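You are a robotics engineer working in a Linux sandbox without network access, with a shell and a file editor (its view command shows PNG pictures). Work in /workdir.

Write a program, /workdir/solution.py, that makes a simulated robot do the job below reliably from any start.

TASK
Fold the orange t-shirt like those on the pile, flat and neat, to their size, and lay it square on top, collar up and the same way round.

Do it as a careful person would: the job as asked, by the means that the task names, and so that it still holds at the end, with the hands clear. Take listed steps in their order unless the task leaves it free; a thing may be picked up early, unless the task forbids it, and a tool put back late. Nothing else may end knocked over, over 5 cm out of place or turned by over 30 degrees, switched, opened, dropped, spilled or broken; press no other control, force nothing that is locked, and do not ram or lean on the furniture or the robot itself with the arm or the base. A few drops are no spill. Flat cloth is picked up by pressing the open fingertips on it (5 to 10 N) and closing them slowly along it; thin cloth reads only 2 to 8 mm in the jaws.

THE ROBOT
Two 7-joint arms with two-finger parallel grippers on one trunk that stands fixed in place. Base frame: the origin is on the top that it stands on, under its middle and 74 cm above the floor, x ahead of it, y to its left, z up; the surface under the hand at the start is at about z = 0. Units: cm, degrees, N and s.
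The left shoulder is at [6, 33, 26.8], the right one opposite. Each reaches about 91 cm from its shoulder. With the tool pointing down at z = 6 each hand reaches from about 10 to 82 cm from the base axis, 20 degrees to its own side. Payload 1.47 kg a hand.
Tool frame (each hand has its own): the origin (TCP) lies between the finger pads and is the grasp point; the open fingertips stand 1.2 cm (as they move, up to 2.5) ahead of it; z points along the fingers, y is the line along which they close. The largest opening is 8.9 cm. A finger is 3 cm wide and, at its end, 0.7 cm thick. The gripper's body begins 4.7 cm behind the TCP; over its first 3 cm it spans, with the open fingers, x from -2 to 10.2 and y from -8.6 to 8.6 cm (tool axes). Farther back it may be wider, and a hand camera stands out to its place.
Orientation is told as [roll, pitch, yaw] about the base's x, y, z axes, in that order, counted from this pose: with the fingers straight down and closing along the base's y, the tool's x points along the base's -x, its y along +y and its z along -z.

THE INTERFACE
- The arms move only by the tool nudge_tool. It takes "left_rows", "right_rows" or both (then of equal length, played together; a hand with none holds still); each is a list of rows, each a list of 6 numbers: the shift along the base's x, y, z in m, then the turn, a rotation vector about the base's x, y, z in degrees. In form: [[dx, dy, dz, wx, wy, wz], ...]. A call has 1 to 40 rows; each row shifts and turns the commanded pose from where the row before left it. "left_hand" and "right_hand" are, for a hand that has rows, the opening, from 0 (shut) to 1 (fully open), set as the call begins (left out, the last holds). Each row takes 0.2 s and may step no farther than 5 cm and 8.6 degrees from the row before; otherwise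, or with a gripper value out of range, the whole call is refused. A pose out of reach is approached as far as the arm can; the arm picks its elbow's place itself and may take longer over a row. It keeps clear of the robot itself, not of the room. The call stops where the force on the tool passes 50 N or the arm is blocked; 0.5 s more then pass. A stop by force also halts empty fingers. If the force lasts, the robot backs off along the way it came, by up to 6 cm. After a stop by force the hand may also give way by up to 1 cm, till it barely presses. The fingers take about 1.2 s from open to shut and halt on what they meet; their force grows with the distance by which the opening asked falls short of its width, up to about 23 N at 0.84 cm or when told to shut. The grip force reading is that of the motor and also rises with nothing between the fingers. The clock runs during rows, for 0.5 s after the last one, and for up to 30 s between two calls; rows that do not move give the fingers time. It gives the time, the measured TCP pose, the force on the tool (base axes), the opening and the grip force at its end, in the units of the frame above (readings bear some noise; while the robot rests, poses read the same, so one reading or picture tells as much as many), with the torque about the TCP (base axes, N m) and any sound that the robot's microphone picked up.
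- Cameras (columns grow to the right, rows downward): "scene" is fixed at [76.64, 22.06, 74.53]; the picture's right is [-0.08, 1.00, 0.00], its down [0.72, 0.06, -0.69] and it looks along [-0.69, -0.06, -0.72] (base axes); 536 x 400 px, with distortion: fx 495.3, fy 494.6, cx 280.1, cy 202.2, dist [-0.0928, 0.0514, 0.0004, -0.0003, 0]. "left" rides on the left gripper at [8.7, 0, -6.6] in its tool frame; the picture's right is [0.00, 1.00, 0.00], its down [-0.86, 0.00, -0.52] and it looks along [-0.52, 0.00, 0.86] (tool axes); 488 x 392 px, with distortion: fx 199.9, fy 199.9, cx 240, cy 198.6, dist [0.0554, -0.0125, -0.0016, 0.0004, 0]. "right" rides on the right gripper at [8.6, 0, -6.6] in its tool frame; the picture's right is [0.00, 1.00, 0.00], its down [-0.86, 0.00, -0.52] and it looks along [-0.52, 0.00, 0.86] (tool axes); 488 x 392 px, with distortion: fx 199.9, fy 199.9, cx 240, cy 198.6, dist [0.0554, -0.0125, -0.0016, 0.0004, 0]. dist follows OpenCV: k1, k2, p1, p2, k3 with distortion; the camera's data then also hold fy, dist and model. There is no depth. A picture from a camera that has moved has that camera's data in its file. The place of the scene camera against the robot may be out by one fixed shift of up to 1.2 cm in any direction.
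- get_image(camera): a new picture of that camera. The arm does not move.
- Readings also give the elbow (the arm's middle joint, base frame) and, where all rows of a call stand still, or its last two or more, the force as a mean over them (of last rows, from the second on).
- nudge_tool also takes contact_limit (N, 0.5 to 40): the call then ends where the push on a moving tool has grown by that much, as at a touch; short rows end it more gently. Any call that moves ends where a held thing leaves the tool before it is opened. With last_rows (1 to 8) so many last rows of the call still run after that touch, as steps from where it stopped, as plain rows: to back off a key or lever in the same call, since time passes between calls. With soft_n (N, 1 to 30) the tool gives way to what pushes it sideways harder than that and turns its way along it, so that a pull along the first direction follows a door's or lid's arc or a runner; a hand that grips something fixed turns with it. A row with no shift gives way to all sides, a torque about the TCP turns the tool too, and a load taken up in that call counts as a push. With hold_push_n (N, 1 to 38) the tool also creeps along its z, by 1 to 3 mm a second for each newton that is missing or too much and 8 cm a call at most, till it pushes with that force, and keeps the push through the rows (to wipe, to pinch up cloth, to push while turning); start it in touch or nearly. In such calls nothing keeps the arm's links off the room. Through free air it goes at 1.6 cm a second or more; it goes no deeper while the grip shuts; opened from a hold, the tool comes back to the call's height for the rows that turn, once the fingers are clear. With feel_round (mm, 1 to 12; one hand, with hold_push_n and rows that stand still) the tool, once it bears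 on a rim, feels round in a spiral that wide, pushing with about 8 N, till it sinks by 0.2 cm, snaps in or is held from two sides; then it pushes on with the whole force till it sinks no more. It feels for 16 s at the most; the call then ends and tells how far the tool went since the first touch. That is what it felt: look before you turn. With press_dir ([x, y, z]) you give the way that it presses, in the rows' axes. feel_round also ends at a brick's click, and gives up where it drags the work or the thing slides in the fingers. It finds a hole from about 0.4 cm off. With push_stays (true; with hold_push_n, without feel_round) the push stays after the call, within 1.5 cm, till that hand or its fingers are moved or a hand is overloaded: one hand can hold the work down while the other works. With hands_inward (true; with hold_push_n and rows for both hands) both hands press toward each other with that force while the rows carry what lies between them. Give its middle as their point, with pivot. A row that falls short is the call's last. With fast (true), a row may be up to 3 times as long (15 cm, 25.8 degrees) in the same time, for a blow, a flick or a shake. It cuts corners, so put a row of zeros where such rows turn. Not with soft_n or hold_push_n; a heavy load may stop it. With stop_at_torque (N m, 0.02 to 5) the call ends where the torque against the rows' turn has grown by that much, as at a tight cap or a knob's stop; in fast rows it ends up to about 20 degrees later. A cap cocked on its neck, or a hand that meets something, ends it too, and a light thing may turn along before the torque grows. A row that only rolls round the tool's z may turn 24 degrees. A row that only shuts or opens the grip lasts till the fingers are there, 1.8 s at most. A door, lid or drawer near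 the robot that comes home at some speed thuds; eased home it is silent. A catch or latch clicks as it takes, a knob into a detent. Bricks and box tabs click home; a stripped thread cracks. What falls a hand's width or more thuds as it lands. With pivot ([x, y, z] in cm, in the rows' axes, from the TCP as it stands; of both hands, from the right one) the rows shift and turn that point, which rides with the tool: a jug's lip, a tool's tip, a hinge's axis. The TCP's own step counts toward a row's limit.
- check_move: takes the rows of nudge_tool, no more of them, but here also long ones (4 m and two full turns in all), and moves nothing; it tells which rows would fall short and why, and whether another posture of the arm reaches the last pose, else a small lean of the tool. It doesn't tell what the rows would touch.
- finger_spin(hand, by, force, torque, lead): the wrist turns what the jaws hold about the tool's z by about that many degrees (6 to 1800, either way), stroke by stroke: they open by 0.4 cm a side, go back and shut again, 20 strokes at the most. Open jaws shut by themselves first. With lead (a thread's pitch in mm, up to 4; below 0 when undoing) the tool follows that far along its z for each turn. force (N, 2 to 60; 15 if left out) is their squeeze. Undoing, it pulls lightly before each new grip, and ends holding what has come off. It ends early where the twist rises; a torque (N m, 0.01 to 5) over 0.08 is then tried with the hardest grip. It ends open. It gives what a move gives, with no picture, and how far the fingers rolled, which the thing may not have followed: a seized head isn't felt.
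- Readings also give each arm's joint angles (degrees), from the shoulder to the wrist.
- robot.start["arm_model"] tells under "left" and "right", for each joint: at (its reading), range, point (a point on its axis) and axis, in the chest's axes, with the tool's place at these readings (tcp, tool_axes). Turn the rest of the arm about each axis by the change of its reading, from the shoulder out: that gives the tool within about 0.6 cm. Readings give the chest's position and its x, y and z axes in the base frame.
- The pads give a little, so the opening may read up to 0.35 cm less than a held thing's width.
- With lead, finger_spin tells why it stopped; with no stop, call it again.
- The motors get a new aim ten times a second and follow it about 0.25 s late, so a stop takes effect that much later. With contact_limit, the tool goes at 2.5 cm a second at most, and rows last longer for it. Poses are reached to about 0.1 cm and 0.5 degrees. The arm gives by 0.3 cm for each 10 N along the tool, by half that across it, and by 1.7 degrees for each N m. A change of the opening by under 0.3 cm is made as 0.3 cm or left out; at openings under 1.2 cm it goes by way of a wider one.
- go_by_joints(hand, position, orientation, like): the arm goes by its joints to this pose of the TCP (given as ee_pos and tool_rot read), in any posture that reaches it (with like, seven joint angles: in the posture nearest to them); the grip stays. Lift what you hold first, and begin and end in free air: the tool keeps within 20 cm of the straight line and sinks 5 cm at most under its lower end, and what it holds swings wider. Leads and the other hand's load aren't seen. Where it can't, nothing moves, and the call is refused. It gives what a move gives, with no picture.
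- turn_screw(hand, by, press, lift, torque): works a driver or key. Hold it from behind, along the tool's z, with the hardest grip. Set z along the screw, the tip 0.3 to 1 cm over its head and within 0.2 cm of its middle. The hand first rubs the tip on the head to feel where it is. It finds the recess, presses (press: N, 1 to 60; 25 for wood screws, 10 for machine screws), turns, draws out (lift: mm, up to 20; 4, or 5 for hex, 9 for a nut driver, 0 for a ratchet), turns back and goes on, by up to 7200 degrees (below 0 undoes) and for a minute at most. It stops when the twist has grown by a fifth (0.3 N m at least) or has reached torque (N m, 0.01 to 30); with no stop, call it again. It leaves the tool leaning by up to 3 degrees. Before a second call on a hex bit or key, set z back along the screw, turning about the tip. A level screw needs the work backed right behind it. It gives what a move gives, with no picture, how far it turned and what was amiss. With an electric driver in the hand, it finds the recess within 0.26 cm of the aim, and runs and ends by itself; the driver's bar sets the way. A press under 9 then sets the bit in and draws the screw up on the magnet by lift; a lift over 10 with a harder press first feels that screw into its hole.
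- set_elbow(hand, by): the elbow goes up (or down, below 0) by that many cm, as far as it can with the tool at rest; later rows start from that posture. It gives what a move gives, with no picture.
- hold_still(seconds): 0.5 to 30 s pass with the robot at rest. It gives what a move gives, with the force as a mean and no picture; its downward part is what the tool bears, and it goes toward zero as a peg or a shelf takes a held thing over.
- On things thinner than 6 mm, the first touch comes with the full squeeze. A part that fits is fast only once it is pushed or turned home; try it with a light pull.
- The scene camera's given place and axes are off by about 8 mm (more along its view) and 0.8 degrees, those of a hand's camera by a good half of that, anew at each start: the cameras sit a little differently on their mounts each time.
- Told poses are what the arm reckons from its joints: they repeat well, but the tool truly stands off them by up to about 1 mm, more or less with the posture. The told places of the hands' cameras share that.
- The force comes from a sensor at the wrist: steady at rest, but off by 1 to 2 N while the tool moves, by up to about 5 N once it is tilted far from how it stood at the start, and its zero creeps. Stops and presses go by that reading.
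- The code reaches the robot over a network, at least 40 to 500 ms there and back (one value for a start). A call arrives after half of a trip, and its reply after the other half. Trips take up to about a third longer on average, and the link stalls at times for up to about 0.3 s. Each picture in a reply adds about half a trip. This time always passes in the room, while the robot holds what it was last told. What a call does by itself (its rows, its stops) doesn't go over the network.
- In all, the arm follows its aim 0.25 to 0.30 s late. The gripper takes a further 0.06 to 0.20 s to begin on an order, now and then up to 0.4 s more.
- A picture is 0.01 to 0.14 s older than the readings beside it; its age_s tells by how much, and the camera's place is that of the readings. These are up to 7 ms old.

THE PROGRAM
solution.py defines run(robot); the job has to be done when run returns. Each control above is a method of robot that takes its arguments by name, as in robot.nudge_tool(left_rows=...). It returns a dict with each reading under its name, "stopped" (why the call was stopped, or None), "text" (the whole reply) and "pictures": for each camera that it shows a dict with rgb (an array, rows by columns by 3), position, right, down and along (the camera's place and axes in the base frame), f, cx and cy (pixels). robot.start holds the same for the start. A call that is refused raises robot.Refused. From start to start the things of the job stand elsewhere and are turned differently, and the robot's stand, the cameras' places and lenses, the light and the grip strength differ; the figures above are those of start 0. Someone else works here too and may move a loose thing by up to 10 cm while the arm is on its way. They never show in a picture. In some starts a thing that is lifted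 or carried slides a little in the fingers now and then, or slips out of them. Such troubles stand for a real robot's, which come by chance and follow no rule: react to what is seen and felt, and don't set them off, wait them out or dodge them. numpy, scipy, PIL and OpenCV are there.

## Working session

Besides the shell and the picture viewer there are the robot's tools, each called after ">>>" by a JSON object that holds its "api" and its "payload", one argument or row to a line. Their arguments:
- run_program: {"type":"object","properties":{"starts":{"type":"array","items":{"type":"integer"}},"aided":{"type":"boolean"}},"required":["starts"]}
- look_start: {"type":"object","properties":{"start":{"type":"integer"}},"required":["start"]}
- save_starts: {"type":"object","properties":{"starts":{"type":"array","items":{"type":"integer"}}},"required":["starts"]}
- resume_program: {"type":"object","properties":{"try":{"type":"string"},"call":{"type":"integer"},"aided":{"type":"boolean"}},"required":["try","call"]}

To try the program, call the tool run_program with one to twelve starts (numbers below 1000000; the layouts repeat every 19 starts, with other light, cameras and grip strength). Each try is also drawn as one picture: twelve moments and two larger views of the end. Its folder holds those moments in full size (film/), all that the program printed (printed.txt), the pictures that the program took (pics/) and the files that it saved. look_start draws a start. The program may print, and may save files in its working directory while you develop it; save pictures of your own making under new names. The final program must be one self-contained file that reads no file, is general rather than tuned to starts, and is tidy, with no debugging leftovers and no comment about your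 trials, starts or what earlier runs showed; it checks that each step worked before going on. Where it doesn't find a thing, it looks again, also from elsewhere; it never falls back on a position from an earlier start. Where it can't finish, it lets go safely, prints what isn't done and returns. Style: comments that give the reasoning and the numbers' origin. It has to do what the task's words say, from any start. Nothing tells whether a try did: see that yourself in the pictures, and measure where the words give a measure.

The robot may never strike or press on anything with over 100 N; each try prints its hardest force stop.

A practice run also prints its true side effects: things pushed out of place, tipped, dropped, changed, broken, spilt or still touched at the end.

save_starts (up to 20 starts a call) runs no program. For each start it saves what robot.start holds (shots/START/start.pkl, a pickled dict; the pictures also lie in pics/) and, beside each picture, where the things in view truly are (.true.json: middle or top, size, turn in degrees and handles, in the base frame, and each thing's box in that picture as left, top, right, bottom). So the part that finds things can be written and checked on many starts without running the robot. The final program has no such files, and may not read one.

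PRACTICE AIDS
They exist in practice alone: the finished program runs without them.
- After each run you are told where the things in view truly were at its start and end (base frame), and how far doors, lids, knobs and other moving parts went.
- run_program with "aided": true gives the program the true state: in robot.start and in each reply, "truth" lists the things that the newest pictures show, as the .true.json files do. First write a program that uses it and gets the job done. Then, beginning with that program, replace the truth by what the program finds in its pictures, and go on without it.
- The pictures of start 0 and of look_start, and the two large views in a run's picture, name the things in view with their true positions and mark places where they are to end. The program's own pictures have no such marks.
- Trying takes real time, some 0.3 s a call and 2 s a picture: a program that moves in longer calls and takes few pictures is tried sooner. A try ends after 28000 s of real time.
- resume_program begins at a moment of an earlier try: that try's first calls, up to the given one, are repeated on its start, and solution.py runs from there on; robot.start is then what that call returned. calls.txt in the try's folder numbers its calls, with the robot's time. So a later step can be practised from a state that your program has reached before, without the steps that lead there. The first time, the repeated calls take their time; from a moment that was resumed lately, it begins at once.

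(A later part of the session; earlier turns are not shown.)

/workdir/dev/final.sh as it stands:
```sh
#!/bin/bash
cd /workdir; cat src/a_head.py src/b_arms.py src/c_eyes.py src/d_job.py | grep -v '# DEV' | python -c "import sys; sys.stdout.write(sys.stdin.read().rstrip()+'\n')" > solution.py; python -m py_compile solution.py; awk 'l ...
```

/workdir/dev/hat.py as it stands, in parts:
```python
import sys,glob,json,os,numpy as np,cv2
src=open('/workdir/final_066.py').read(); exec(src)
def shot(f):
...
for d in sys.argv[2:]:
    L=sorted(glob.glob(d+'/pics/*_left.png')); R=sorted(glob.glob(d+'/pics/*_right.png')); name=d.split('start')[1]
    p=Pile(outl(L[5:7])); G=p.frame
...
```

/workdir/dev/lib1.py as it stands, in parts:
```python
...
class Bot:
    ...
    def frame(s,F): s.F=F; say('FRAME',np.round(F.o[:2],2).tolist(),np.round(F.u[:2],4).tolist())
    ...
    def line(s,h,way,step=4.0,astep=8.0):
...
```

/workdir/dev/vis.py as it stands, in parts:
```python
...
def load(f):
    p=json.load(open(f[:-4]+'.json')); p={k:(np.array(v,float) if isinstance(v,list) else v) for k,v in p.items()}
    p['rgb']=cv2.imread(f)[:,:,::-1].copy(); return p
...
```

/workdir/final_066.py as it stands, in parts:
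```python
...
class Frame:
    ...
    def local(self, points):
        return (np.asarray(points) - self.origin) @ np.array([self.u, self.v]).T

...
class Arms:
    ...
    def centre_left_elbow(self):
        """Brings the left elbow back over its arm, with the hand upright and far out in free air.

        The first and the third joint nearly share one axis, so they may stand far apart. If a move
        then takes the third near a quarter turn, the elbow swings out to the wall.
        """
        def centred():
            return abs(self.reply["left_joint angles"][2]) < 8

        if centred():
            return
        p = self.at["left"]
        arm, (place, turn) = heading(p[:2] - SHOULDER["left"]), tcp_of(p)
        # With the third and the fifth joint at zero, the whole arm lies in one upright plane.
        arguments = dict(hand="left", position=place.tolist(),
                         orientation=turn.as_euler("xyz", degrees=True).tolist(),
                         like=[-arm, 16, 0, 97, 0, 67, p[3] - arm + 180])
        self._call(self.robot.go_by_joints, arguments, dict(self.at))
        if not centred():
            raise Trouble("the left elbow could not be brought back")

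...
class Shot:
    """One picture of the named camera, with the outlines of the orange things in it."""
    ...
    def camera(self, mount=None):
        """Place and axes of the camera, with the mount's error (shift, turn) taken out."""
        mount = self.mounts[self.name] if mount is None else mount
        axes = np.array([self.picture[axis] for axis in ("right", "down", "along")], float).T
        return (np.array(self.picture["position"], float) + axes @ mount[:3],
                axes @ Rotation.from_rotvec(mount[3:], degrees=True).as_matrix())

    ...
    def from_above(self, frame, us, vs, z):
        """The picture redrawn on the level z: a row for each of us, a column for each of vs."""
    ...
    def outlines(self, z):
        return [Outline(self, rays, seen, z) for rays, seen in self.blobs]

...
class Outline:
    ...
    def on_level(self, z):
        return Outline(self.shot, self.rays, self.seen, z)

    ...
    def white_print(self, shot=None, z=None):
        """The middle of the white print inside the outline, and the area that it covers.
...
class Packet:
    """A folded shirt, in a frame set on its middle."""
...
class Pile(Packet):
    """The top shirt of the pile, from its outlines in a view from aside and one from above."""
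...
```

View /workdir/tmp/a.png

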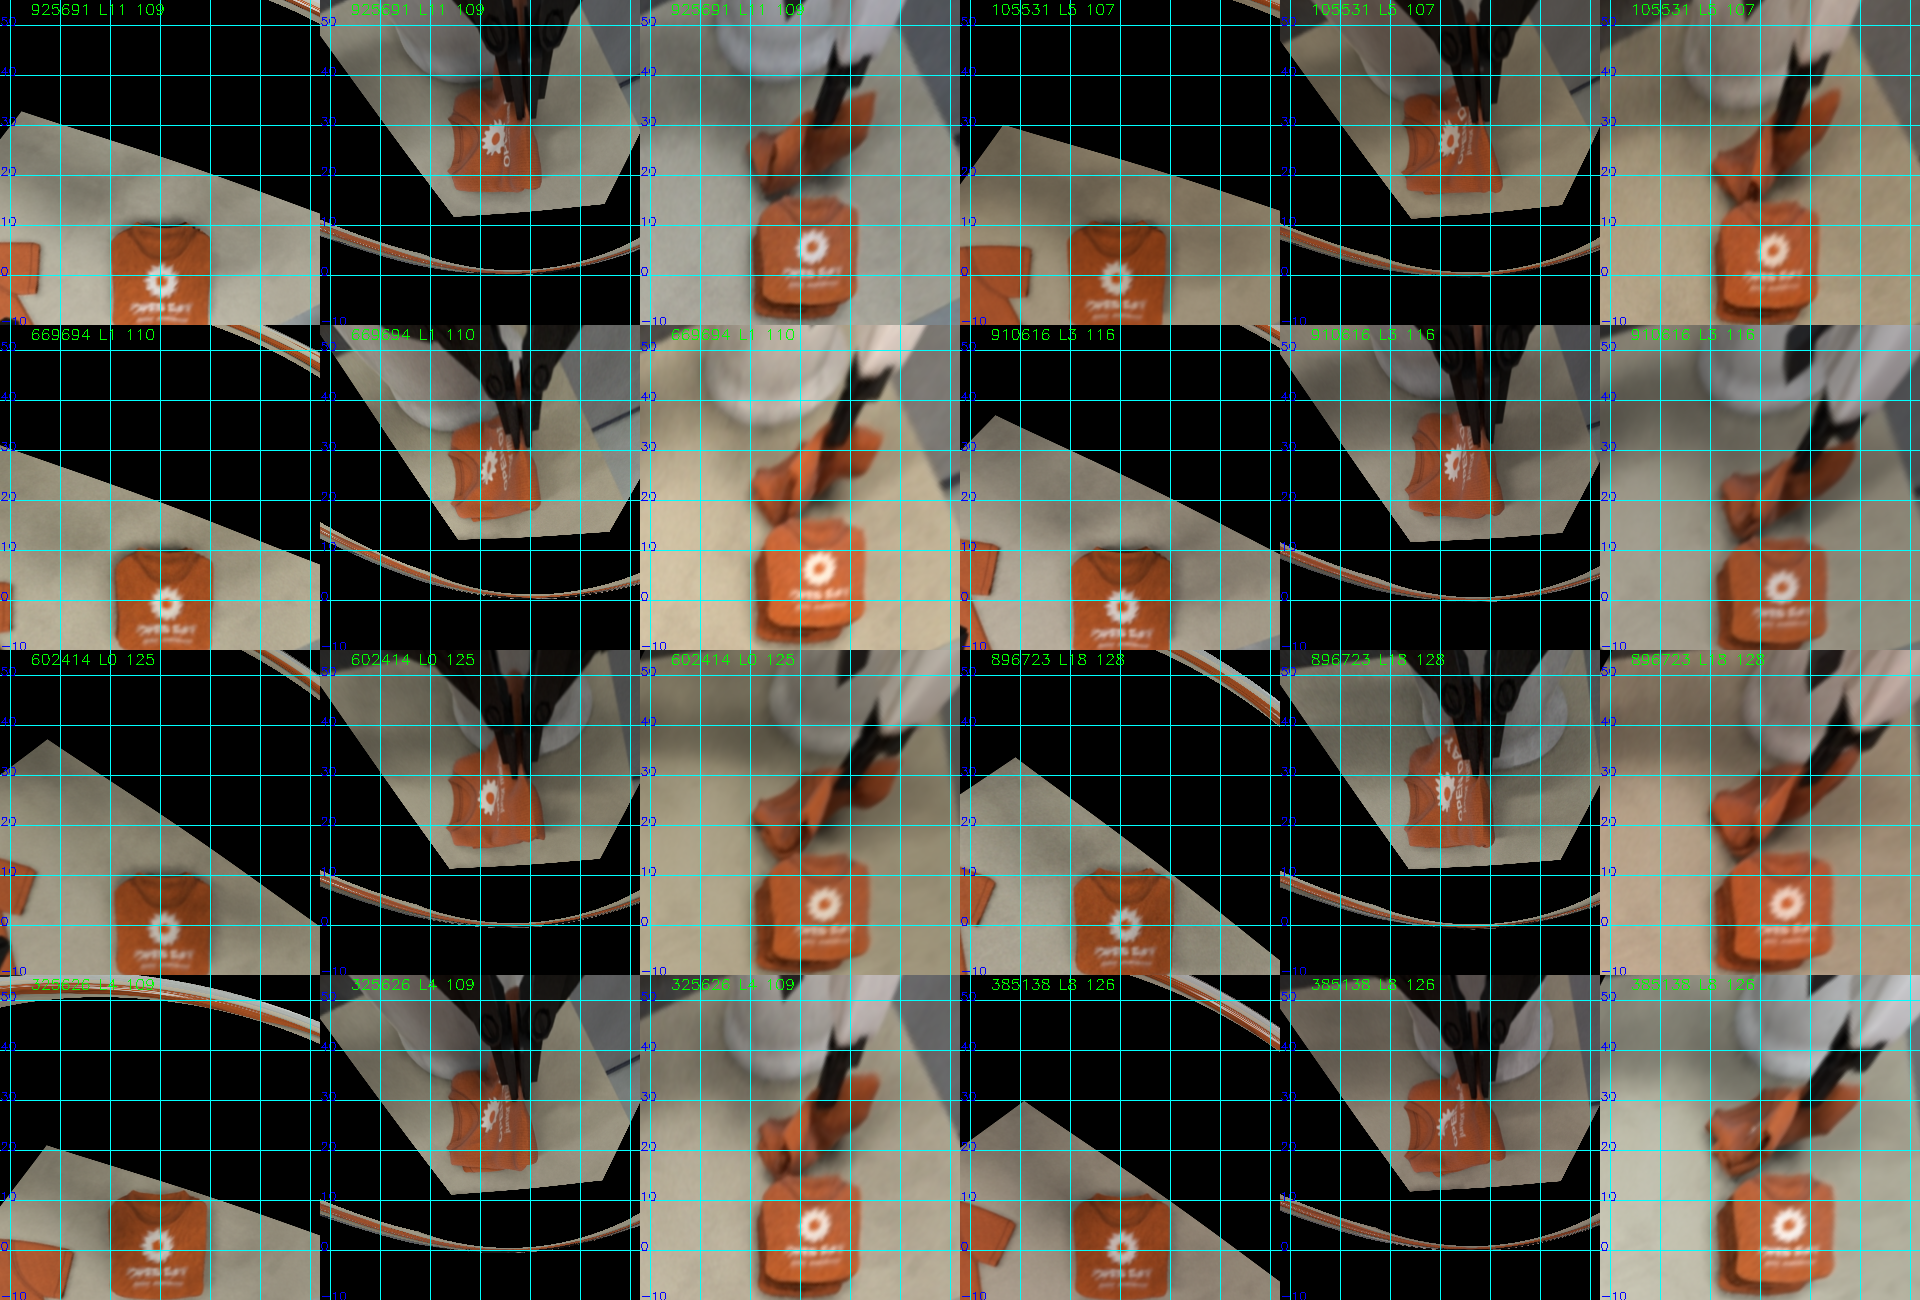

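```bash
cd /workdir && dev/final.sh && cmp solution.py final_066.py && echo same; for s in 785018 274870 851599 415514 771014 620375 400465 269653 381499 105631 267250 961882; do echo -n "$s L$((s%19)) $(ls -d runs/*_start$s 2>/dev/null | wc -l); "; done
```

```text
1063 solution.py
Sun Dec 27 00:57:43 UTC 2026
same
785018 L14 0; 274870 L16 0; 851599 L0 0; 415514 L3 0; 771014 L13 0; 620375 L6 0; 400465 L2 0; 269653 L5 0; 381499 L17 0; 105631 L10 0; 267250 L15 0; 961882 L7 0; 
```

>>> {"api": "run_program", "payload": {
  "starts": [785018,274870,851599,415514,771014,620375,400465,269653,381499,105631,267250,961882]
}}

```text
start 785018: the program ran to its end; ended at 292 s after 169 calls; force stops 0; side effects: none; picture: runs/070_start785018/film.png
truly, at the start (base frame, cm): orange t-shirt middle [31.1, 13.8, 0.2], its own corners (two of the hem, then the upper outer ends) [[56.3, 10.3, 0.2], [35.3, -11.2, 0.3], [7.8, 4.4, 0.3], [39.9, 37.4, 0.3]], the middle of its top edge [18.2, 26.4, 0.2], 100% lying open; folded orange t-shirt middle [64.7, 44.4, 5.1], turned 56.0 degrees; folded orange t-shirt middle [64.1, 44.6, 3.0], turned 57.0 degrees; folded orange t-shirt middle [64.2, 43.8, 1.0], turned 54.0 degrees
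truly, at the end (base frame, cm): orange t-shirt middle [65.0, 43.8, 7.3], its own corners (two of the hem, then the upper outer ends) [[55.1, 43.1, 6.7], [61.2, 52.6, 6.8], [60.3, 42.6, 6.8], [64.1, 49.0, 7.3]], the middle of its top edge [56.3, 50.1, 6.1], 31% lying open; folded orange t-shirt middle [64.7, 44.4, 5.1], turned 56.0 degrees; folded orange t-shirt middle [64.1, 44.6, 3.0], turned 57.0 degrees; folded orange t-shirt middle [64.2, 43.8, 1.0], turned 54.0 degrees
Trouble: a pinch did not take all plies of the fold.
The shirt lies folded on the pile.

start 274870: the program ran to its end; ended at 298 s after 169 calls; force stops 0; side effects: none; picture: runs/070_start274870/film.png
truly, at the start (base frame, cm): orange t-shirt middle [34.7, 16.0, 0.2], its own corners (two of the hem, then the upper outer ends) [[59.4, 10.1, 0.2], [36.4, -9.4, 0.3], [10.6, 8.9, 0.3], [45.8, 38.6, 0.3]], the middle of its top edge [23.1, 29.7, 0.2], 100% lying open; folded orange t-shirt middle [63.7, 44.5, 5.1], turned 62.0 degrees; folded orange t-shirt middle [63.1, 44.6, 3.0], turned 63.0 degrees; folded orange t-shirt middle [63.4, 43.9, 1.0], turned 60.0 degrees
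truly, at the end (base frame, cm): orange t-shirt middle [63.9, 44.6, 7.1], its own corners (two of the hem, then the upper outer ends) [[53.6, 44.2, 6.7], [59.6, 54.6, 6.5], [61.0, 42.1, 6.7], [63.3, 49.7, 7.3]], the middle of its top edge [54.8, 50.0, 5.8], 30% lying open; folded orange t-shirt middle [63.8, 44.5, 5.1], turned 62.0 degrees; folded orange t-shirt middle [63.1, 44.6, 3.0], turned 63.0 degrees; folded orange t-shirt middle [63.4, 43.9, 1.0], turned 60.0 degrees
Trouble: a pinch did not take all plies of the fold.
The shirt lies folded on the pile.

start 851599: the program ran to its end; ended at 282 s after 154 calls; force stops 0; side effects: none; picture: runs/070_start851599/film.png
truly, at the start (base frame, cm): orange t-shirt middle [30.0, 15.9, 0.2], its own corners (two of the hem, then the upper outer ends) [[55.3, 13.5, 0.2], [35.2, -8.9, 0.3], [7.1, 5.6, 0.3], [37.8, 39.8, 0.3]], the middle of its top edge [16.6, 28.0, 0.2], 100% lying open; folded orange t-shirt middle [65.9, 45.1, 5.1], turned 34.0 degrees; folded orange t-shirt middle [65.8, 45.6, 3.0], turned 35.0 degrees; folded orange t-shirt middle [65.8, 44.7, 1.0], turned 33.0 degrees
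truly, at the end (base frame, cm): orange t-shirt middle [66.1, 44.3, 7.2], its own corners (two of the hem, then the upper outer ends) [[57.4, 49.6, 7.0], [63.9, 54.7, 6.8], [61.3, 42.5, 7.0], [68.8, 47.8, 7.4]], the middle of its top edge [60.4, 52.6, 6.6], 28% lying open; folded orange t-shirt middle [65.9, 45.1, 5.1], turned 34.0 degrees; folded orange t-shirt middle [65.8, 45.6, 3.0], turned 35.0 degrees; folded orange t-shirt middle [65.8, 44.7, 1.0], turned 33.0 degrees
The shirt lies folded on the pile.

start 415514: the program ran to its end; ended at 292 s after 154 calls; force stops 0; side effects: none; picture: runs/070_start415514/film.png
truly, at the start (base frame, cm): orange t-shirt middle [33.3, 15.7, 0.2], its own corners (two of the hem, then the upper outer ends) [[58.6, 13.3, 0.2], [38.5, -9.1, 0.3], [10.4, 5.4, 0.3], [41.1, 39.6, 0.3]], the middle of its top edge [19.9, 27.8, 0.2], 100% lying open; folded orange t-shirt middle [68.1, 40.9, 5.1], turned 26.0 degrees; folded orange t-shirt middle [68.3, 41.4, 3.0], turned 27.0 degrees; folded orange t-shirt middle [68.1, 40.6, 1.0], turned 25.0 degrees; hard hat middle [46.6, 87.7, 7.0], turned 125.0 degrees
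truly, at the end (base frame, cm): orange t-shirt middle [68.1, 40.0, 7.2], its own corners (two of the hem, then the upper outer ends) [[60.9, 44.9, 7.1], [68.2, 49.8, 6.8], [63.2, 41.1, 6.9], [70.6, 44.5, 7.5]], the middle of its top edge [63.8, 49.7, 6.2], 30% lying open; folded orange t-shirt middle [68.2, 40.9, 5.1], turned 26.0 degrees; folded orange t-shirt middle [68.3, 41.4, 3.0], turned 27.0 degrees; folded orange t-shirt middle [68.1, 40.6, 1.0], turned 25.0 degrees
The shirt lies folded on the pile.

start 771014: the program ran to its end; ended at 277 s after 155 calls; force stops 0; side effects: none; picture: runs/070_start771014/film.png
truly, at the start (base frame, cm): orange t-shirt middle [28.4, 13.6, 0.2], its own corners (two of the hem, then the upper outer ends) [[53.6, 10.2, 0.2], [32.7, -11.5, 0.3], [5.2, 4.0, 0.3], [37.1, 37.2, 0.3]], the middle of its top edge [15.5, 26.1, 0.2], 100% lying open; folded orange t-shirt middle [59.8, 35.0, 5.1], turned 77.0 degrees; folded orange t-shirt middle [59.7, 35.5, 3.0], turned 78.0 degrees; folded orange t-shirt middle [60.1, 34.7, 1.0], turned 75.0 degrees; hard hat middle [43.1, 84.2, 7.0], turned 125.0 degrees
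truly, at the end (base frame, cm): orange t-shirt middle [60.6, 34.6, 7.2], its own corners (two of the hem, then the upper outer ends) [[50.5, 32.8, 6.9], [52.2, 39.9, 7.0], [57.8, 30.0, 7.0], [59.9, 39.8, 7.4]], the middle of its top edge [50.9, 37.2, 6.8], 28% lying open; folded orange t-shirt middle [59.8, 35.0, 5.1], turned 77.0 degrees; folded orange t-shirt middle [59.7, 35.5, 3.0], turned 78.0 degrees; folded orange t-shirt middle [60.1, 34.7, 1.0], turned 75.0 degrees
Trouble: the right hand fell short of its aim.
The shirt lies folded on the pile.

start 620375: the program ran to its end; ended at 293 s after 168 calls; force stops 0; side effects: none; picture: runs/070_start620375/film.png
truly, at the start (base frame, cm): orange t-shirt middle [28.9, 14.2, 0.2], its own corners (two of the hem, then the upper outer ends) [[54.3, 12.2, 0.2], [34.5, -10.6, 0.3], [6.2, 3.4, 0.3], [36.3, 38.2, 0.3]], the middle of its top edge [15.3, 26.0, 0.2], 100% lying open; folded orange t-shirt middle [63.3, 38.9, 5.1], turned 14.0 degrees; folded orange t-shirt middle [63.7, 39.1, 3.0], turned 15.0 degrees; folded orange t-shirt middle [63.2, 38.2, 1.0], turned 13.0 degrees
truly, at the end (base frame, cm): orange t-shirt middle [63.5, 37.9, 7.2], its own corners (two of the hem, then the upper outer ends) [[55.7, 45.2, 6.8], [66.6, 48.3, 6.8], [58.8, 39.4, 7.0], [67.1, 41.4, 7.4]], the middle of its top edge [61.5, 47.7, 6.3], 30% lying open; folded orange t-shirt middle [63.3, 38.9, 5.1], turned 14.0 degrees; folded orange t-shirt middle [63.7, 39.1, 3.0], turned 15.0 degrees; folded orange t-shirt middle [63.2, 38.2, 1.0], turned 13.0 degrees
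Trouble: a pinch did not take all plies of the fold.
The shirt lies folded on the pile.

start 400465: the program ran to its end; ended at 269 s after 152 calls; force stops 0; side effects: none; picture: runs/070_start400465/film.png
truly, at the start (base frame, cm): orange t-shirt middle [30.4, 15.2, 0.2], its own corners (two of the hem, then the upper outer ends) [[55.8, 13.8, 0.2], [36.6, -9.4, 0.3], [7.9, 3.9, 0.3], [37.2, 39.4, 0.3]], the middle of its top edge [16.5, 26.7, 0.2], 100% lying open; folded orange t-shirt middle [63.5, 45.1, 5.1], turned 43.0 degrees; folded orange t-shirt middle [63.2, 45.7, 3.0], turned 44.0 degrees; folded orange t-shirt middle [63.2, 44.8, 1.0], turned 42.0 degrees
truly, at the end (base frame, cm): orange t-shirt middle [64.0, 44.4, 7.2], its own corners (two of the hem, then the upper outer ends) [[55.3, 48.0, 7.1], [61.4, 54.5, 6.8], [60.4, 42.7, 7.1], [65.3, 49.3, 7.4]], the middle of its top edge [56.9, 51.9, 6.3], 28% lying open; folded orange t-shirt middle [63.5, 45.1, 5.1], turned 43.0 degrees; folded orange t-shirt middle [63.2, 45.7, 3.0], turned 44.0 degrees; folded orange t-shirt middle [63.2, 44.8, 1.0], turned 42.0 degrees
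The shirt lies folded on the pile.

start 269653: the program ran to its end; ended at 331 s after 154 calls; force stops 0; side effects: none; picture: runs/070_start269653/film.png
truly, at the start (base frame, cm): orange t-shirt middle [33.1, 20.1, 0.2], its own corners (two of the hem, then the upper outer ends) [[58.2, 16.2, 0.2], [36.9, -5.1, 0.3], [9.7, 11.0, 0.3], [42.3, 43.5, 0.3]], the middle of its top edge [20.4, 32.8, 0.2], 100% lying open; folded orange t-shirt middle [61.9, 43.8, 5.1], turned 17.0 degrees; folded orange t-shirt middle [62.2, 44.1, 3.0], turned 18.0 degrees; folded orange t-shirt middle [61.9, 43.3, 1.0], turned 16.0 degrees
truly, at the end (base frame, cm): orange t-shirt middle [61.9, 43.1, 7.2], its own corners (two of the hem, then the upper outer ends) [[55.1, 50.8, 6.9], [62.9, 53.2, 6.8], [57.0, 44.7, 7.1], [65.2, 46.7, 7.4]], the middle of its top edge [58.6, 52.5, 6.5], 29% lying open; folded orange t-shirt middle [61.9, 43.8, 5.1], turned 17.0 degrees; folded orange t-shirt middle [62.2, 44.1, 3.0], turned 18.0 degrees; folded orange t-shirt middle [61.9, 43.3, 1.0], turned 16.0 degrees
The shirt lies folded on the pile.

start 381499: the program ran to its end; ended at 324 s after 154 calls; force stops 0; side effects: none; picture: runs/070_start381499/film.png
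truly, at the start (base frame, cm): orange t-shirt middle [30.7, 16.1, 0.2], its own corners (two of the hem, then the upper outer ends) [[56.1, 15.1, 0.2], [37.3, -8.4, 0.3], [8.5, 4.5, 0.3], [37.2, 40.4, 0.3]], the middle of its top edge [16.7, 27.4, 0.2], 100% lying open; folded orange t-shirt middle [60.5, 44.2, 5.1], turned 53.0 degrees; folded orange t-shirt middle [60.0, 44.5, 3.0], turned 54.0 degrees; folded orange t-shirt middle [60.1, 43.7, 1.0], turned 52.0 degrees; hard hat middle [46.6, 87.7, 7.0], turned 125.0 degrees
truly, at the end (base frame, cm): orange t-shirt middle [60.9, 44.1, 7.2], its own corners (two of the hem, then the upper outer ends) [[51.6, 45.3, 7.0], [55.9, 52.0, 6.9], [56.2, 42.6, 7.0], [60.4, 48.9, 7.4]], the middle of its top edge [53.0, 50.5, 6.1], 29% lying open; folded orange t-shirt middle [60.6, 44.2, 5.1], turned 53.0 degrees; folded orange t-shirt middle [60.0, 44.5, 3.0], turned 54.0 degrees; folded orange t-shirt middle [60.1, 43.7, 1.0], turned 52.0 degrees
The shirt lies folded on the pile.

start 105631: the program ran to its end; ended at 280 s after 154 calls; force stops 0; side effects: none; picture: runs/070_start105631/film.png
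truly, at the start (base frame, cm): orange t-shirt middle [33.6, 15.4, 0.2], its own corners (two of the hem, then the upper outer ends) [[58.9, 13.8, 0.2], [39.6, -9.3, 0.3], [11.0, 4.3, 0.3], [40.7, 39.6, 0.3]], the middle of its top edge [19.8, 27.0, 0.2], 100% lying open; folded orange t-shirt middle [63.7, 42.6, 5.1], turned 26.0 degrees; folded orange t-shirt middle [63.8, 43.0, 3.0], turned 27.0 degrees; folded orange t-shirt middle [63.6, 42.2, 1.0], turned 25.0 degrees
truly, at the end (base frame, cm): orange t-shirt middle [63.6, 41.9, 7.2], its own corners (two of the hem, then the upper outer ends) [[56.3, 48.1, 7.0], [63.4, 51.9, 6.9], [58.5, 42.2, 7.1], [66.8, 44.9, 8.0]], the middle of its top edge [59.0, 51.2, 6.5], 28% lying open; folded orange t-shirt middle [63.7, 42.6, 5.1], turned 26.0 degrees; folded orange t-shirt middle [63.8, 43.0, 3.0], turned 27.0 degrees; folded orange t-shirt middle [63.6, 42.2, 1.0], turned 25.0 degrees
The shirt lies folded on the pile.

start 267250: the program ran to its end; ended at 331 s after 169 calls; force stops 0; side effects: none; picture: runs/070_start267250/film.png
truly, at the start (base frame, cm): orange t-shirt middle [29.2, 11.5, 0.2], its own corners (two of the hem, then the upper outer ends) [[54.5, 9.2, 0.2], [34.5, -13.4, 0.3], [6.4, 1.0, 0.3], [36.9, 35.4, 0.3]], the middle of its top edge [15.7, 23.5, 0.2], 100% lying open; folded orange t-shirt middle [62.2, 41.4, 5.1], turned 77.0 degrees; folded orange t-shirt middle [62.1, 41.8, 3.0], turned 78.0 degrees; folded orange t-shirt middle [62.4, 41.1, 1.0], turned 75.0 degrees
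truly, at the end (base frame, cm): orange t-shirt middle [63.2, 41.2, 7.2], its own corners (two of the hem, then the upper outer ends) [[53.3, 38.9, 7.0], [54.9, 48.2, 6.8], [60.7, 37.7, 7.0], [61.9, 46.3, 7.5]], the middle of its top edge [53.6, 43.7, 6.6], 28% lying open; folded orange t-shirt middle [62.2, 41.4, 5.1], turned 77.0 degrees; folded orange t-shirt middle [62.1, 41.8, 3.0], turned 78.0 degrees; folded orange t-shirt middle [62.4, 41.1, 1.0], turned 75.0 degrees
Trouble: a pinch did not take all plies of the fold.
The shirt lies folded on the pile.

start 961882: the program ran to its end; ended at 292 s after 153 calls; force stops 0; side effects: none; picture: runs/070_start961882/film.png
truly, at the start (base frame, cm): orange t-shirt middle [31.2, 16.9, 0.2], its own corners (two of the hem, then the upper outer ends) [[56.6, 17.7, 0.2], [39.6, -7.1, 0.3], [9.9, 3.6, 0.3], [35.9, 41.6, 0.3]], the middle of its top edge [16.4, 27.1, 0.2], 100% lying open; folded orange t-shirt middle [63.0, 44.6, 5.1], turned 65.0 degrees; folded orange t-shirt middle [62.4, 44.7, 3.0], turned 66.0 degrees; folded orange t-shirt middle [62.7, 43.9, 1.0], turned 64.0 degrees; hard hat middle [46.7, 87.7, 7.0], turned 125.0 degrees
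truly, at the end (base frame, cm): orange t-shirt middle [63.4, 44.2, 7.2], its own corners (two of the hem, then the upper outer ends) [[53.9, 44.1, 7.0], [56.9, 51.0, 6.9], [59.2, 41.7, 7.1], [62.2, 49.8, 7.4]], the middle of its top edge [54.6, 49.1, 6.3], 29% lying open; folded orange t-shirt middle [63.0, 44.6, 5.1], turned 65.0 degrees; folded orange t-shirt middle [62.4, 44.7, 3.0], turned 66.0 degrees; folded orange t-shirt middle [62.7, 43.9, 1.0], turned 64.0 degrees
The shirt lies folded on the pile.
```

```bash
cd /workdir && cmp solution.py final_066.py && echo same && python dev/fin.py tmp/b.png 070 && python dev/sh.py tmp/a.png 070 && python - <<'E'
import cv2,numpy as np
a=cv2.imread('/workdir/tmp/a.png'); b=cv2.imread('/workdir/tmp/b.png')
a=cv2.resize(a,(b.shape[1],int(a.shape[0]*b.shape[1]/a.shape[1])))
cv2.imwrite('/workdir/tmp/c.png',np.vstack([b,a]))
E
paste <(cat runs/070_start771014/calls.txt) <(cat runs/070_start851599/calls.txt) | sed -n 1,125p | awk '{printf "%s | ", $0} NR%2==0{print ""}'
```

```text
same
 105631 u -9.9 11.1 v -9.3 8.5 turn -1 print [ 1.  -0.7] height 2.5 collar 9.6 fill 0.90 left pics 23
 267250 u -10.3 10.1 v -9.2 8.9 turn -0 print [ 0.3 -0.3] height 2.3 collar 10.0 fill 0.90 left pics 24
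 269653 u -9.9 10.5 v -9.4 8.6 turn 0 print [ 0.6 -0.5] height 2.4 collar 9.8 fill 0.89 left pics 23
 274870 u -9.8 11.5 v -9.5 10.2 turn -3 print [1.8 0.2] height 2.4 collar 9.5 fill 0.88 left pics 24
 381499 u -9.5 10.6 v -8.9 9.2 turn 0 print [1.2 0.8] height 2.6 collar 9.1 fill 0.88 left pics 23
 400465 u -9.9 10.5 v -9.1 9.0 turn 0 print [ 0.8 -0.4] height 2.6 collar 9.5 fill 0.89 left pics 23
 415514 u -10.4 10.9 v -9.4 9.4 turn -1 print [ 1.1 -0.4] height 2.4 collar 9.8 fill 0.89 left pics 23
 620375 u -10.5 10.2 v -9.7 9.5 turn 1 print [ 0.5 -0. ] height 2.4 collar 9.9 fill 0.87 left pics 24
 771014 u -9.9 10.3 v -8.9 8.2 turn -0 print [ 0.3 -0.4] height 2.3 collar 9.8 fill 0.90 left pics 23
 785018 u -10.1 10.7 v -10.2 9.0 turn -1 print [ 1.5 -0.2] height 2.4 collar 9.5 fill 0.87 left pics 24
 851599 u -9.8 10.6 v -9.0 8.1 turn 1 print [ 0.5 -0.2] height 2.4 collar 9.7 fill 0.90 left pics 23
 961882 u -9.7 10.6 v -9.2 9.1 turn -1 print [ 1.  -0.6] height 2.5 collar 9.5 fill 0.88 left pics 23
070  105631 L10 [10.5  8.4  0.4] [10.1 -8.1 -1.1]
070  267250 L15 [10.   8.6  0.7] [ 9.7 -8.   0.7]
070  269653 L 5 [10.3  8.7 -0.4] [10.  -8.4 -0.6]
070  274870 L16 [ 9.9  8.5 -0.5] [10.3 -8.1 -0.2]
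070  381499 L17 [10.   8.1 -1.3] [ 9.4 -9.2 -0.9]
070  400465 L 2 [10.1  8.4 -0.4] [10.  -8.2 -1.4]
070  415514 L 3 [10.   8.9 -0.2] [ 9.8 -8.5 -0.7]
070  620375 L 6 [10.   8.6  0.1] [ 9.8 -9.5 -2.2]
070  771014 L13 [10.   8.3 -0.7] [ 9.9 -7.9 -0.9]
070  785018 L14 [ 9.6  9.  -1.4] [ 9.6 -8.7 -1.3]
070  851599 L 0 [10.5  7.6 -0.2] [ 9.7 -8.5 -0.8]
070  961882 L 7 [ 9.5  9.4 -0.1] [ 9.9 -7.7 -0.7]
1 0.1 s get_image	1 0.1 s get_image | 2 3.4 s nudge_tool	2 3.5 s nudge_tool | 
3 5.5 s go_by_joints	3 5.2 s go_by_joints | 4 11.6 s nudge_tool	4 11.3 s nudge_tool | 
5 11.7 s get_image	5 11.4 s get_image | 6 14.6 s nudge_tool	6 14.4 s nudge_tool | 
7 14.8 s get_image	7 14.5 s get_image | 8 16.6 s nudge_tool	8 16.6 s nudge_tool | 
9 16.8 s get_image	9 16.7 s get_image | 10 19.8 s nudge_tool	10 19.9 s nudge_tool | 
11 19.9 s get_image	11 20.0 s get_image | 12 23.2 s nudge_tool	12 23.3 s nudge_tool | 
13 23.3 s get_image	13 23.4 s get_image | 14 26.0 s nudge_tool	14 25.4 s nudge_tool | 
15 26.1 s get_image	15 25.5 s get_image | 16 28.5 s nudge_tool	16 27.9 s nudge_tool | 
17 28.6 s get_image	17 28.0 s get_image | 18 32.1 s nudge_tool	18 31.5 s nudge_tool | 
19 32.3 s get_image	19 31.6 s get_image | 20 34.8 s nudge_tool	20 34.1 s nudge_tool | 
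21 34.9 s get_image	21 34.2 s get_image | 22 37.5 s nudge_tool	22 36.8 s nudge_tool | 
23 37.6 s get_image	23 37.0 s get_image | 24 40.2 s nudge_tool	24 39.2 s nudge_tool | 
25 43.2 s nudge_tool	25 42.3 s nudge_tool | 26 43.4 s get_image	26 42.4 s get_image | 
27 46.4 s nudge_tool	27 45.5 s nudge_tool | 28 52.1 s nudge_tool	28 50.2 s nudge_tool | 
29 54.2 s nudge_tool	29 51.6 s nudge_tool | 30 54.3 s get_image	30 51.7 s get_image | 
31 54.4 s get_image	31 52.0 s get_image | 32 55.3 s nudge_tool	32 53.0 s nudge_tool | 
33 57.0 s nudge_tool	33 54.6 s nudge_tool | 34 59.2 s nudge_tool	34 60.5 s nudge_tool | 
35 60.0 s nudge_tool	35 61.4 s nudge_tool | 36 62.1 s nudge_tool	36 64.2 s nudge_tool | 
37 64.1 s nudge_tool	37 66.3 s nudge_tool | 38 65.5 s nudge_tool	38 68.3 s nudge_tool | 
39 70.6 s nudge_tool	39 73.4 s nudge_tool | 40 74.4 s nudge_tool	40 77.5 s nudge_tool | 
41 76.6 s nudge_tool	41 79.5 s nudge_tool | 42 76.7 s get_image	42 79.7 s get_image | 
43 77.6 s nudge_tool	43 80.6 s nudge_tool | 44 77.7 s get_image	44 80.8 s get_image | 
45 80.8 s nudge_tool	45 83.2 s nudge_tool | 46 85.1 s nudge_tool	46 87.0 s nudge_tool | 
47 86.5 s nudge_tool	47 88.3 s nudge_tool | 48 86.6 s get_image	48 88.5 s get_image | 
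49 86.8 s get_image	49 88.7 s get_image | 50 88.5 s nudge_tool	50 89.6 s nudge_tool | 
51 90.1 s nudge_tool	51 91.3 s nudge_tool | 52 91.9 s nudge_tool	52 97.1 s nudge_tool | 
53 92.8 s nudge_tool	53 98.0 s nudge_tool | 54 95.0 s nudge_tool	54 100.2 s nudge_tool | 
55 97.0 s nudge_tool	55 102.3 s nudge_tool | 56 98.6 s nudge_tool	56 104.0 s nudge_tool | 
57 103.7 s nudge_tool	57 109.0 s nudge_tool | 58 107.5 s nudge_tool	58 112.1 s nudge_tool | 
59 109.6 s nudge_tool	59 113.1 s go_by_joints | 60 109.8 s get_image	60 115.2 s nudge_tool | 
61 110.6 s nudge_tool	61 115.3 s get_image | 62 110.7 s get_image	62 116.3 s nudge_tool | 
63 113.8 s nudge_tool	63 116.4 s get_image | 64 117.7 s nudge_tool	64 119.6 s nudge_tool | 
65 118.9 s nudge_tool	65 122.7 s nudge_tool | 66 119.0 s get_image	66 124.2 s nudge_tool | 
67 119.2 s get_image	67 124.3 s get_image | 68 120.1 s nudge_tool	68 124.5 s get_image | 
69 122.0 s nudge_tool	69 125.6 s nudge_tool | 70 123.6 s nudge_tool	70 127.5 s nudge_tool | 
71 124.4 s nudge_tool	71 129.5 s nudge_tool | 72 127.4 s nudge_tool	72 130.4 s nudge_tool | 
73 130.0 s nudge_tool	73 133.4 s nudge_tool | 74 132.1 s nudge_tool	74 136.2 s nudge_tool | 
75 136.9 s nudge_tool	75 137.8 s nudge_tool | 76 139.2 s nudge_tool	76 142.7 s nudge_tool | 
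77 141.6 s nudge_tool	77 145.0 s nudge_tool | 78 142.8 s go_by_joints	78 147.5 s nudge_tool | 
79 145.8 s nudge_tool	79 148.6 s go_by_joints | 80 145.9 s get_image	80 151.7 s nudge_tool | 
81 148.8 s nudge_tool	81 151.8 s get_image | 82 150.3 s nudge_tool	82 155.0 s nudge_tool | 
83 151.1 s nudge_tool	83 155.1 s get_image | 84 152.1 s nudge_tool	84 157.0 s nudge_tool | 
85 152.2 s get_image	85 159.1 s nudge_tool | 86 154.1 s nudge_tool	86 160.3 s nudge_tool | 
87 156.3 s nudge_tool	87 160.5 s get_image | 88 157.6 s nudge_tool	88 160.7 s get_image | 
89 157.7 s get_image	89 161.8 s nudge_tool | 90 157.8 s get_image	90 164.4 s nudge_tool | 
91 158.7 s nudge_tool	91 166.3 s nudge_tool | 92 161.3 s nudge_tool	92 167.2 s nudge_tool | 
93 163.2 s nudge_tool	93 170.1 s nudge_tool | 94 164.0 s nudge_tool	94 173.0 s nudge_tool | 
95 166.8 s nudge_tool	95 175.9 s nudge_tool | 96 169.7 s nudge_tool	96 178.5 s nudge_tool | 
97 172.3 s nudge_tool	97 180.2 s nudge_tool | 98 174.9 s nudge_tool	98 185.1 s nudge_tool | 
99 176.8 s nudge_tool	99 186.7 s nudge_tool | 100 181.6 s nudge_tool	100 188.4 s nudge_tool | 
101 183.0 s nudge_tool	101 190.7 s nudge_tool | 102 185.8 s nudge_tool	102 190.8 s get_image | 
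103 187.4 s nudge_tool	103 193.3 s nudge_tool | 104 187.5 s get_image	104 195.4 s nudge_tool | 
105 189.9 s nudge_tool	105 195.5 s get_image | 106 191.9 s nudge_tool	106 197.3 s nudge_tool | 
107 192.0 s get_image	107 197.4 s get_image | 108 194.6 s nudge_tool	108 199.2 s nudge_tool | 
109 194.7 s get_image	109 199.3 s get_image | 110 197.2 s nudge_tool	110 199.7 s get_image | 
111 197.3 s get_image	111 202.8 s nudge_tool | 112 197.7 s get_image	112 203.0 s get_image | 
113 200.8 s nudge_tool	113 205.4 s nudge_tool | 114 200.9 s get_image	114 206.3 s nudge_tool | 
115 202.4 s nudge_tool	115 206.4 s get_image | 116 203.4 s nudge_tool	116 207.3 s nudge_tool | 
117 203.5 s get_image	117 210.0 s nudge_tool | 118 204.4 s nudge_tool	118 212.4 s nudge_tool | 
119 207.1 s nudge_tool	119 213.3 s nudge_tool | 120 208.9 s nudge_tool	120 215.8 s nudge_tool | 
121 209.7 s nudge_tool	121 218.4 s nudge_tool | 122 212.3 s nudge_tool	122 221.1 s nudge_tool | 
123 214.7 s nudge_tool	123 221.2 s get_image | 124 214.8 s get_image	124 224.3 s nudge_tool | 
125 217.9 s nudge_tool	125 224.4 s get_image | 
```

View /workdir/tmp/c.png

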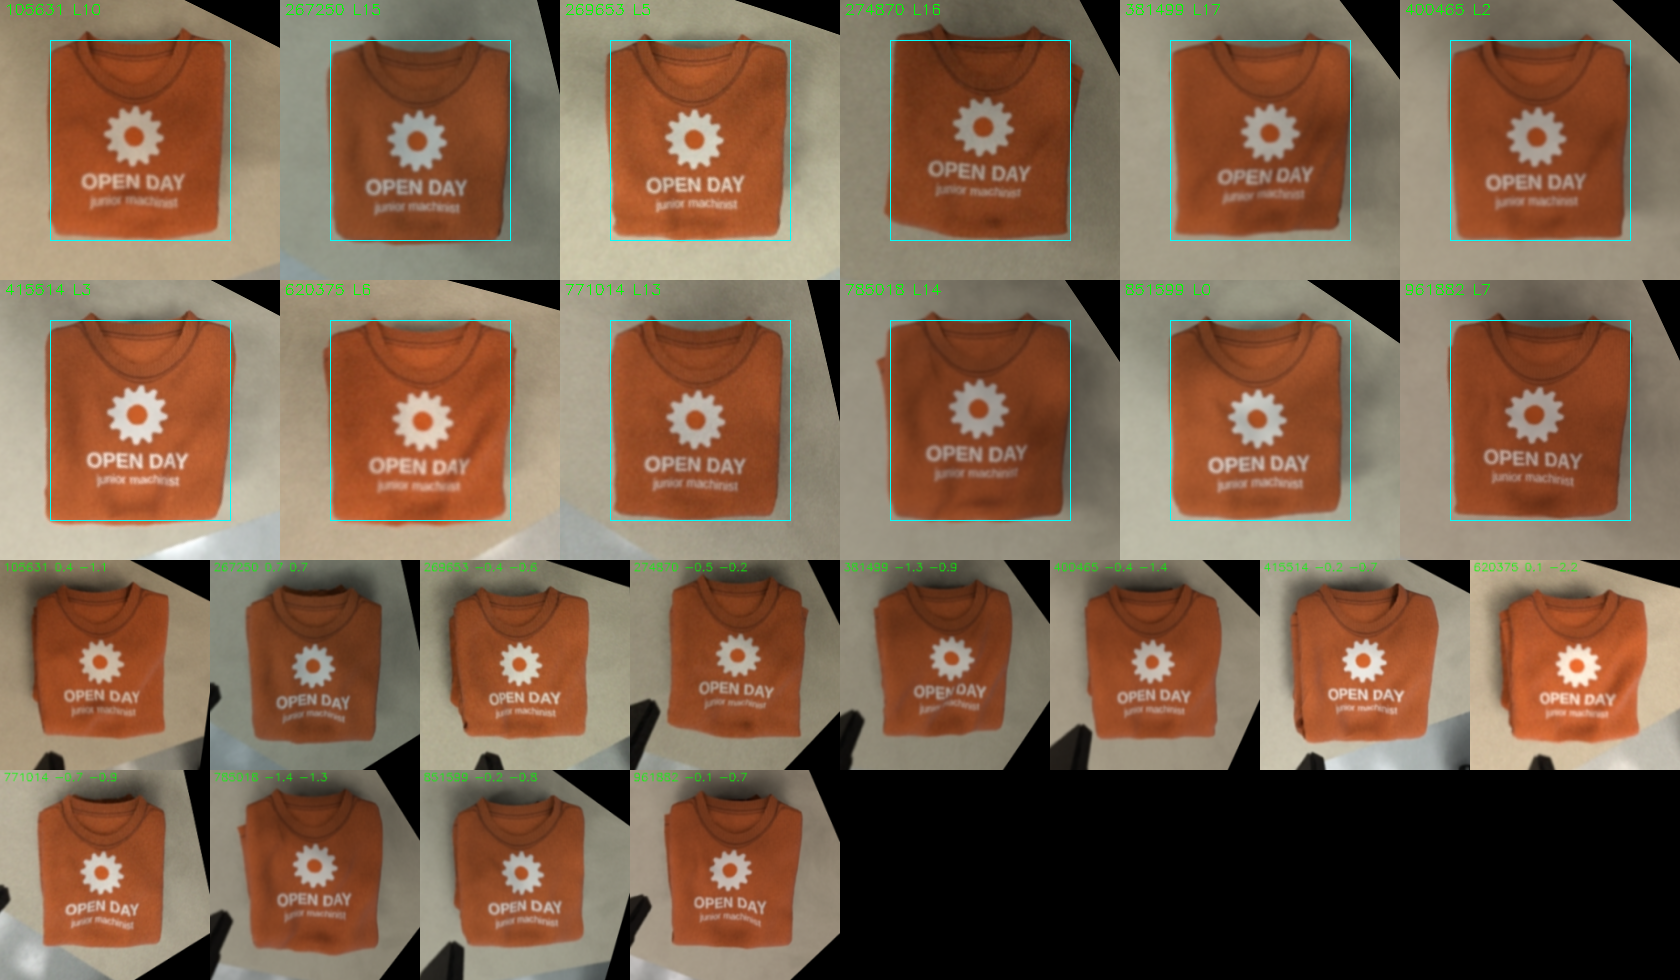

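View /workdir/runs/070_start771014/film.png

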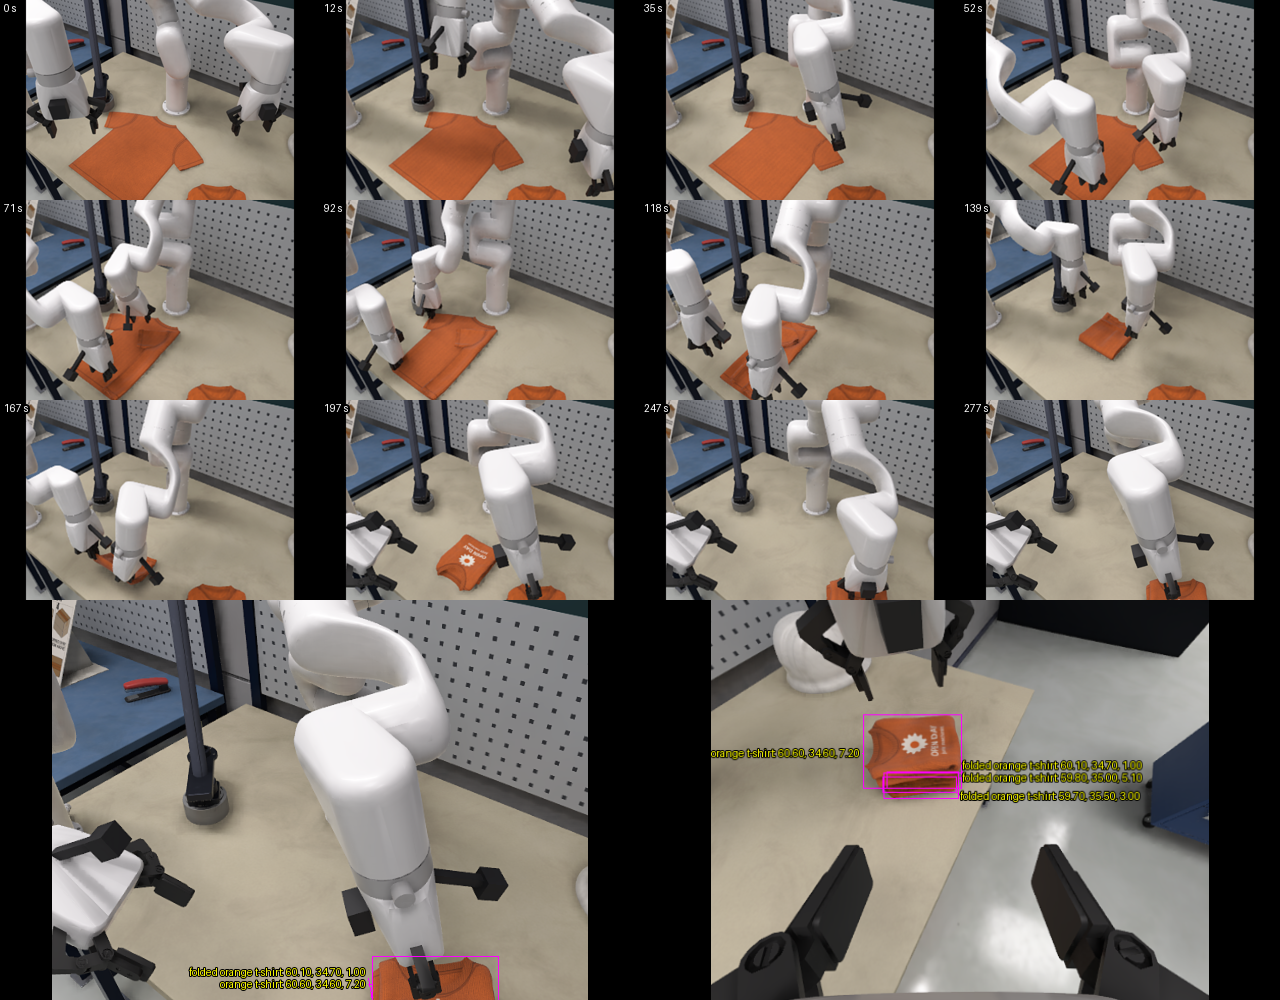

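```bash
cd /workdir && cat > dev/hem.py <<'E'
# hem.py out.png RUNDIRS : halved, (re-gripped,) turned and landed packet, each from above with a 1 cm grid
import sys,glob,json,numpy as np,cv2
exec(open('/workdir/final_066.py').read())
def shot(f):
    P=json.load(open(f[:-4]+'.json')); P['rgb']=cv2.cvtColor(cv2.imread(f),cv2.COLOR_BGR2RGB)
    return Shot('left',P,{'left':np.zeros(6)})
def outl(fs): return [max((o for o in shot(f).outlines(6.0) if 200<o.area<800),key=lambda o:o.white_print()[1]) for f in fs]
g=np.arange(-14,14,0.08); rows=[]
def tile(s,G,z,label):
    im=np.ascontiguousarray(np.clip(s.from_above(G,-g,g,z),0,255).astype(np.uint8))
    for v in (-10.5,-9,9,10.5): cv2.line(im,(int((v+14)/.08),0),(int((v+14)/.08),350),(0,255,255) if abs(v)==9 else (255,0,255),1)
    cv2.putText(im,label,(4,14),0,0.5,(0,255,0),1); return im
for d in sys.argv[2:]:
    name=d.split('start')[1]; L=sorted(glob.glob(d+'/pics/*_left.png')); ims=[]
    for f in sorted(glob.glob(d+'/pics/*_right.png')):
        s=shot(f)
        if s.picture['position'][2]<28 or s.picture['along'][2]>-0.9: continue
        for o in s.outlines(0.8):
            if o.whole and 280<o.area<450 and np.linalg.norm(o.centre-s.camera()[0][:2])<14:
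                up=o.white_print()[1]>10
                ims.append(tile(s,Packet(o,135+180*up).frame,0.8,name+' '+f.split('/')[-1][:3]))
    p=Pile(outl(L[5:7])); st=Pile(outl(L[-2:]))
    o=st.outline.on_level(p.top+0.6); u,v=p.frame.local(o.points).T
    ub,vb=p.frame.local(st.outline.points).T
    for side in (1,-1):
        body=np.max(side*vb[(ub>-6)&(ub<0)]); hem=np.max(side*v[(u>4)])
        print(name,side,'hem corner %.1f, own side edge %.1f, pile edge 9.0'%(hem,body))
    ims=ims[-4:]; ims+=[ims[0]*0]*(4-len(ims))
    ims.append(tile(st.outline.shot,p.frame,p.top+0.6,name+' end')); rows.append(np.hstack(ims))
cv2.imwrite(sys.argv[1],cv2.cvtColor(np.vstack(rows),cv2.COLOR_RGB2BGR))
E
python dev/hem.py tmp/a.png runs/070_start{274870,785018,620375,267250}
```

```text
274870 1 hem corner 10.5, own side edge 9.0, pile edge 9.0
274870 -1 hem corner 9.0, own side edge 9.3, pile edge 9.0
785018 1 hem corner 9.3, own side edge 8.7, pile edge 9.0
785018 -1 hem corner 10.5, own side edge 9.2, pile edge 9.0
620375 1 hem corner 9.8, own side edge 8.8, pile edge 9.0
620375 -1 hem corner 10.0, own side edge 9.1, pile edge 9.0
267250 1 hem corner 9.1, own side edge 8.7, pile edge 9.0
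267250 -1 hem corner 9.4, own side edge 8.9, pile edge 9.0
```

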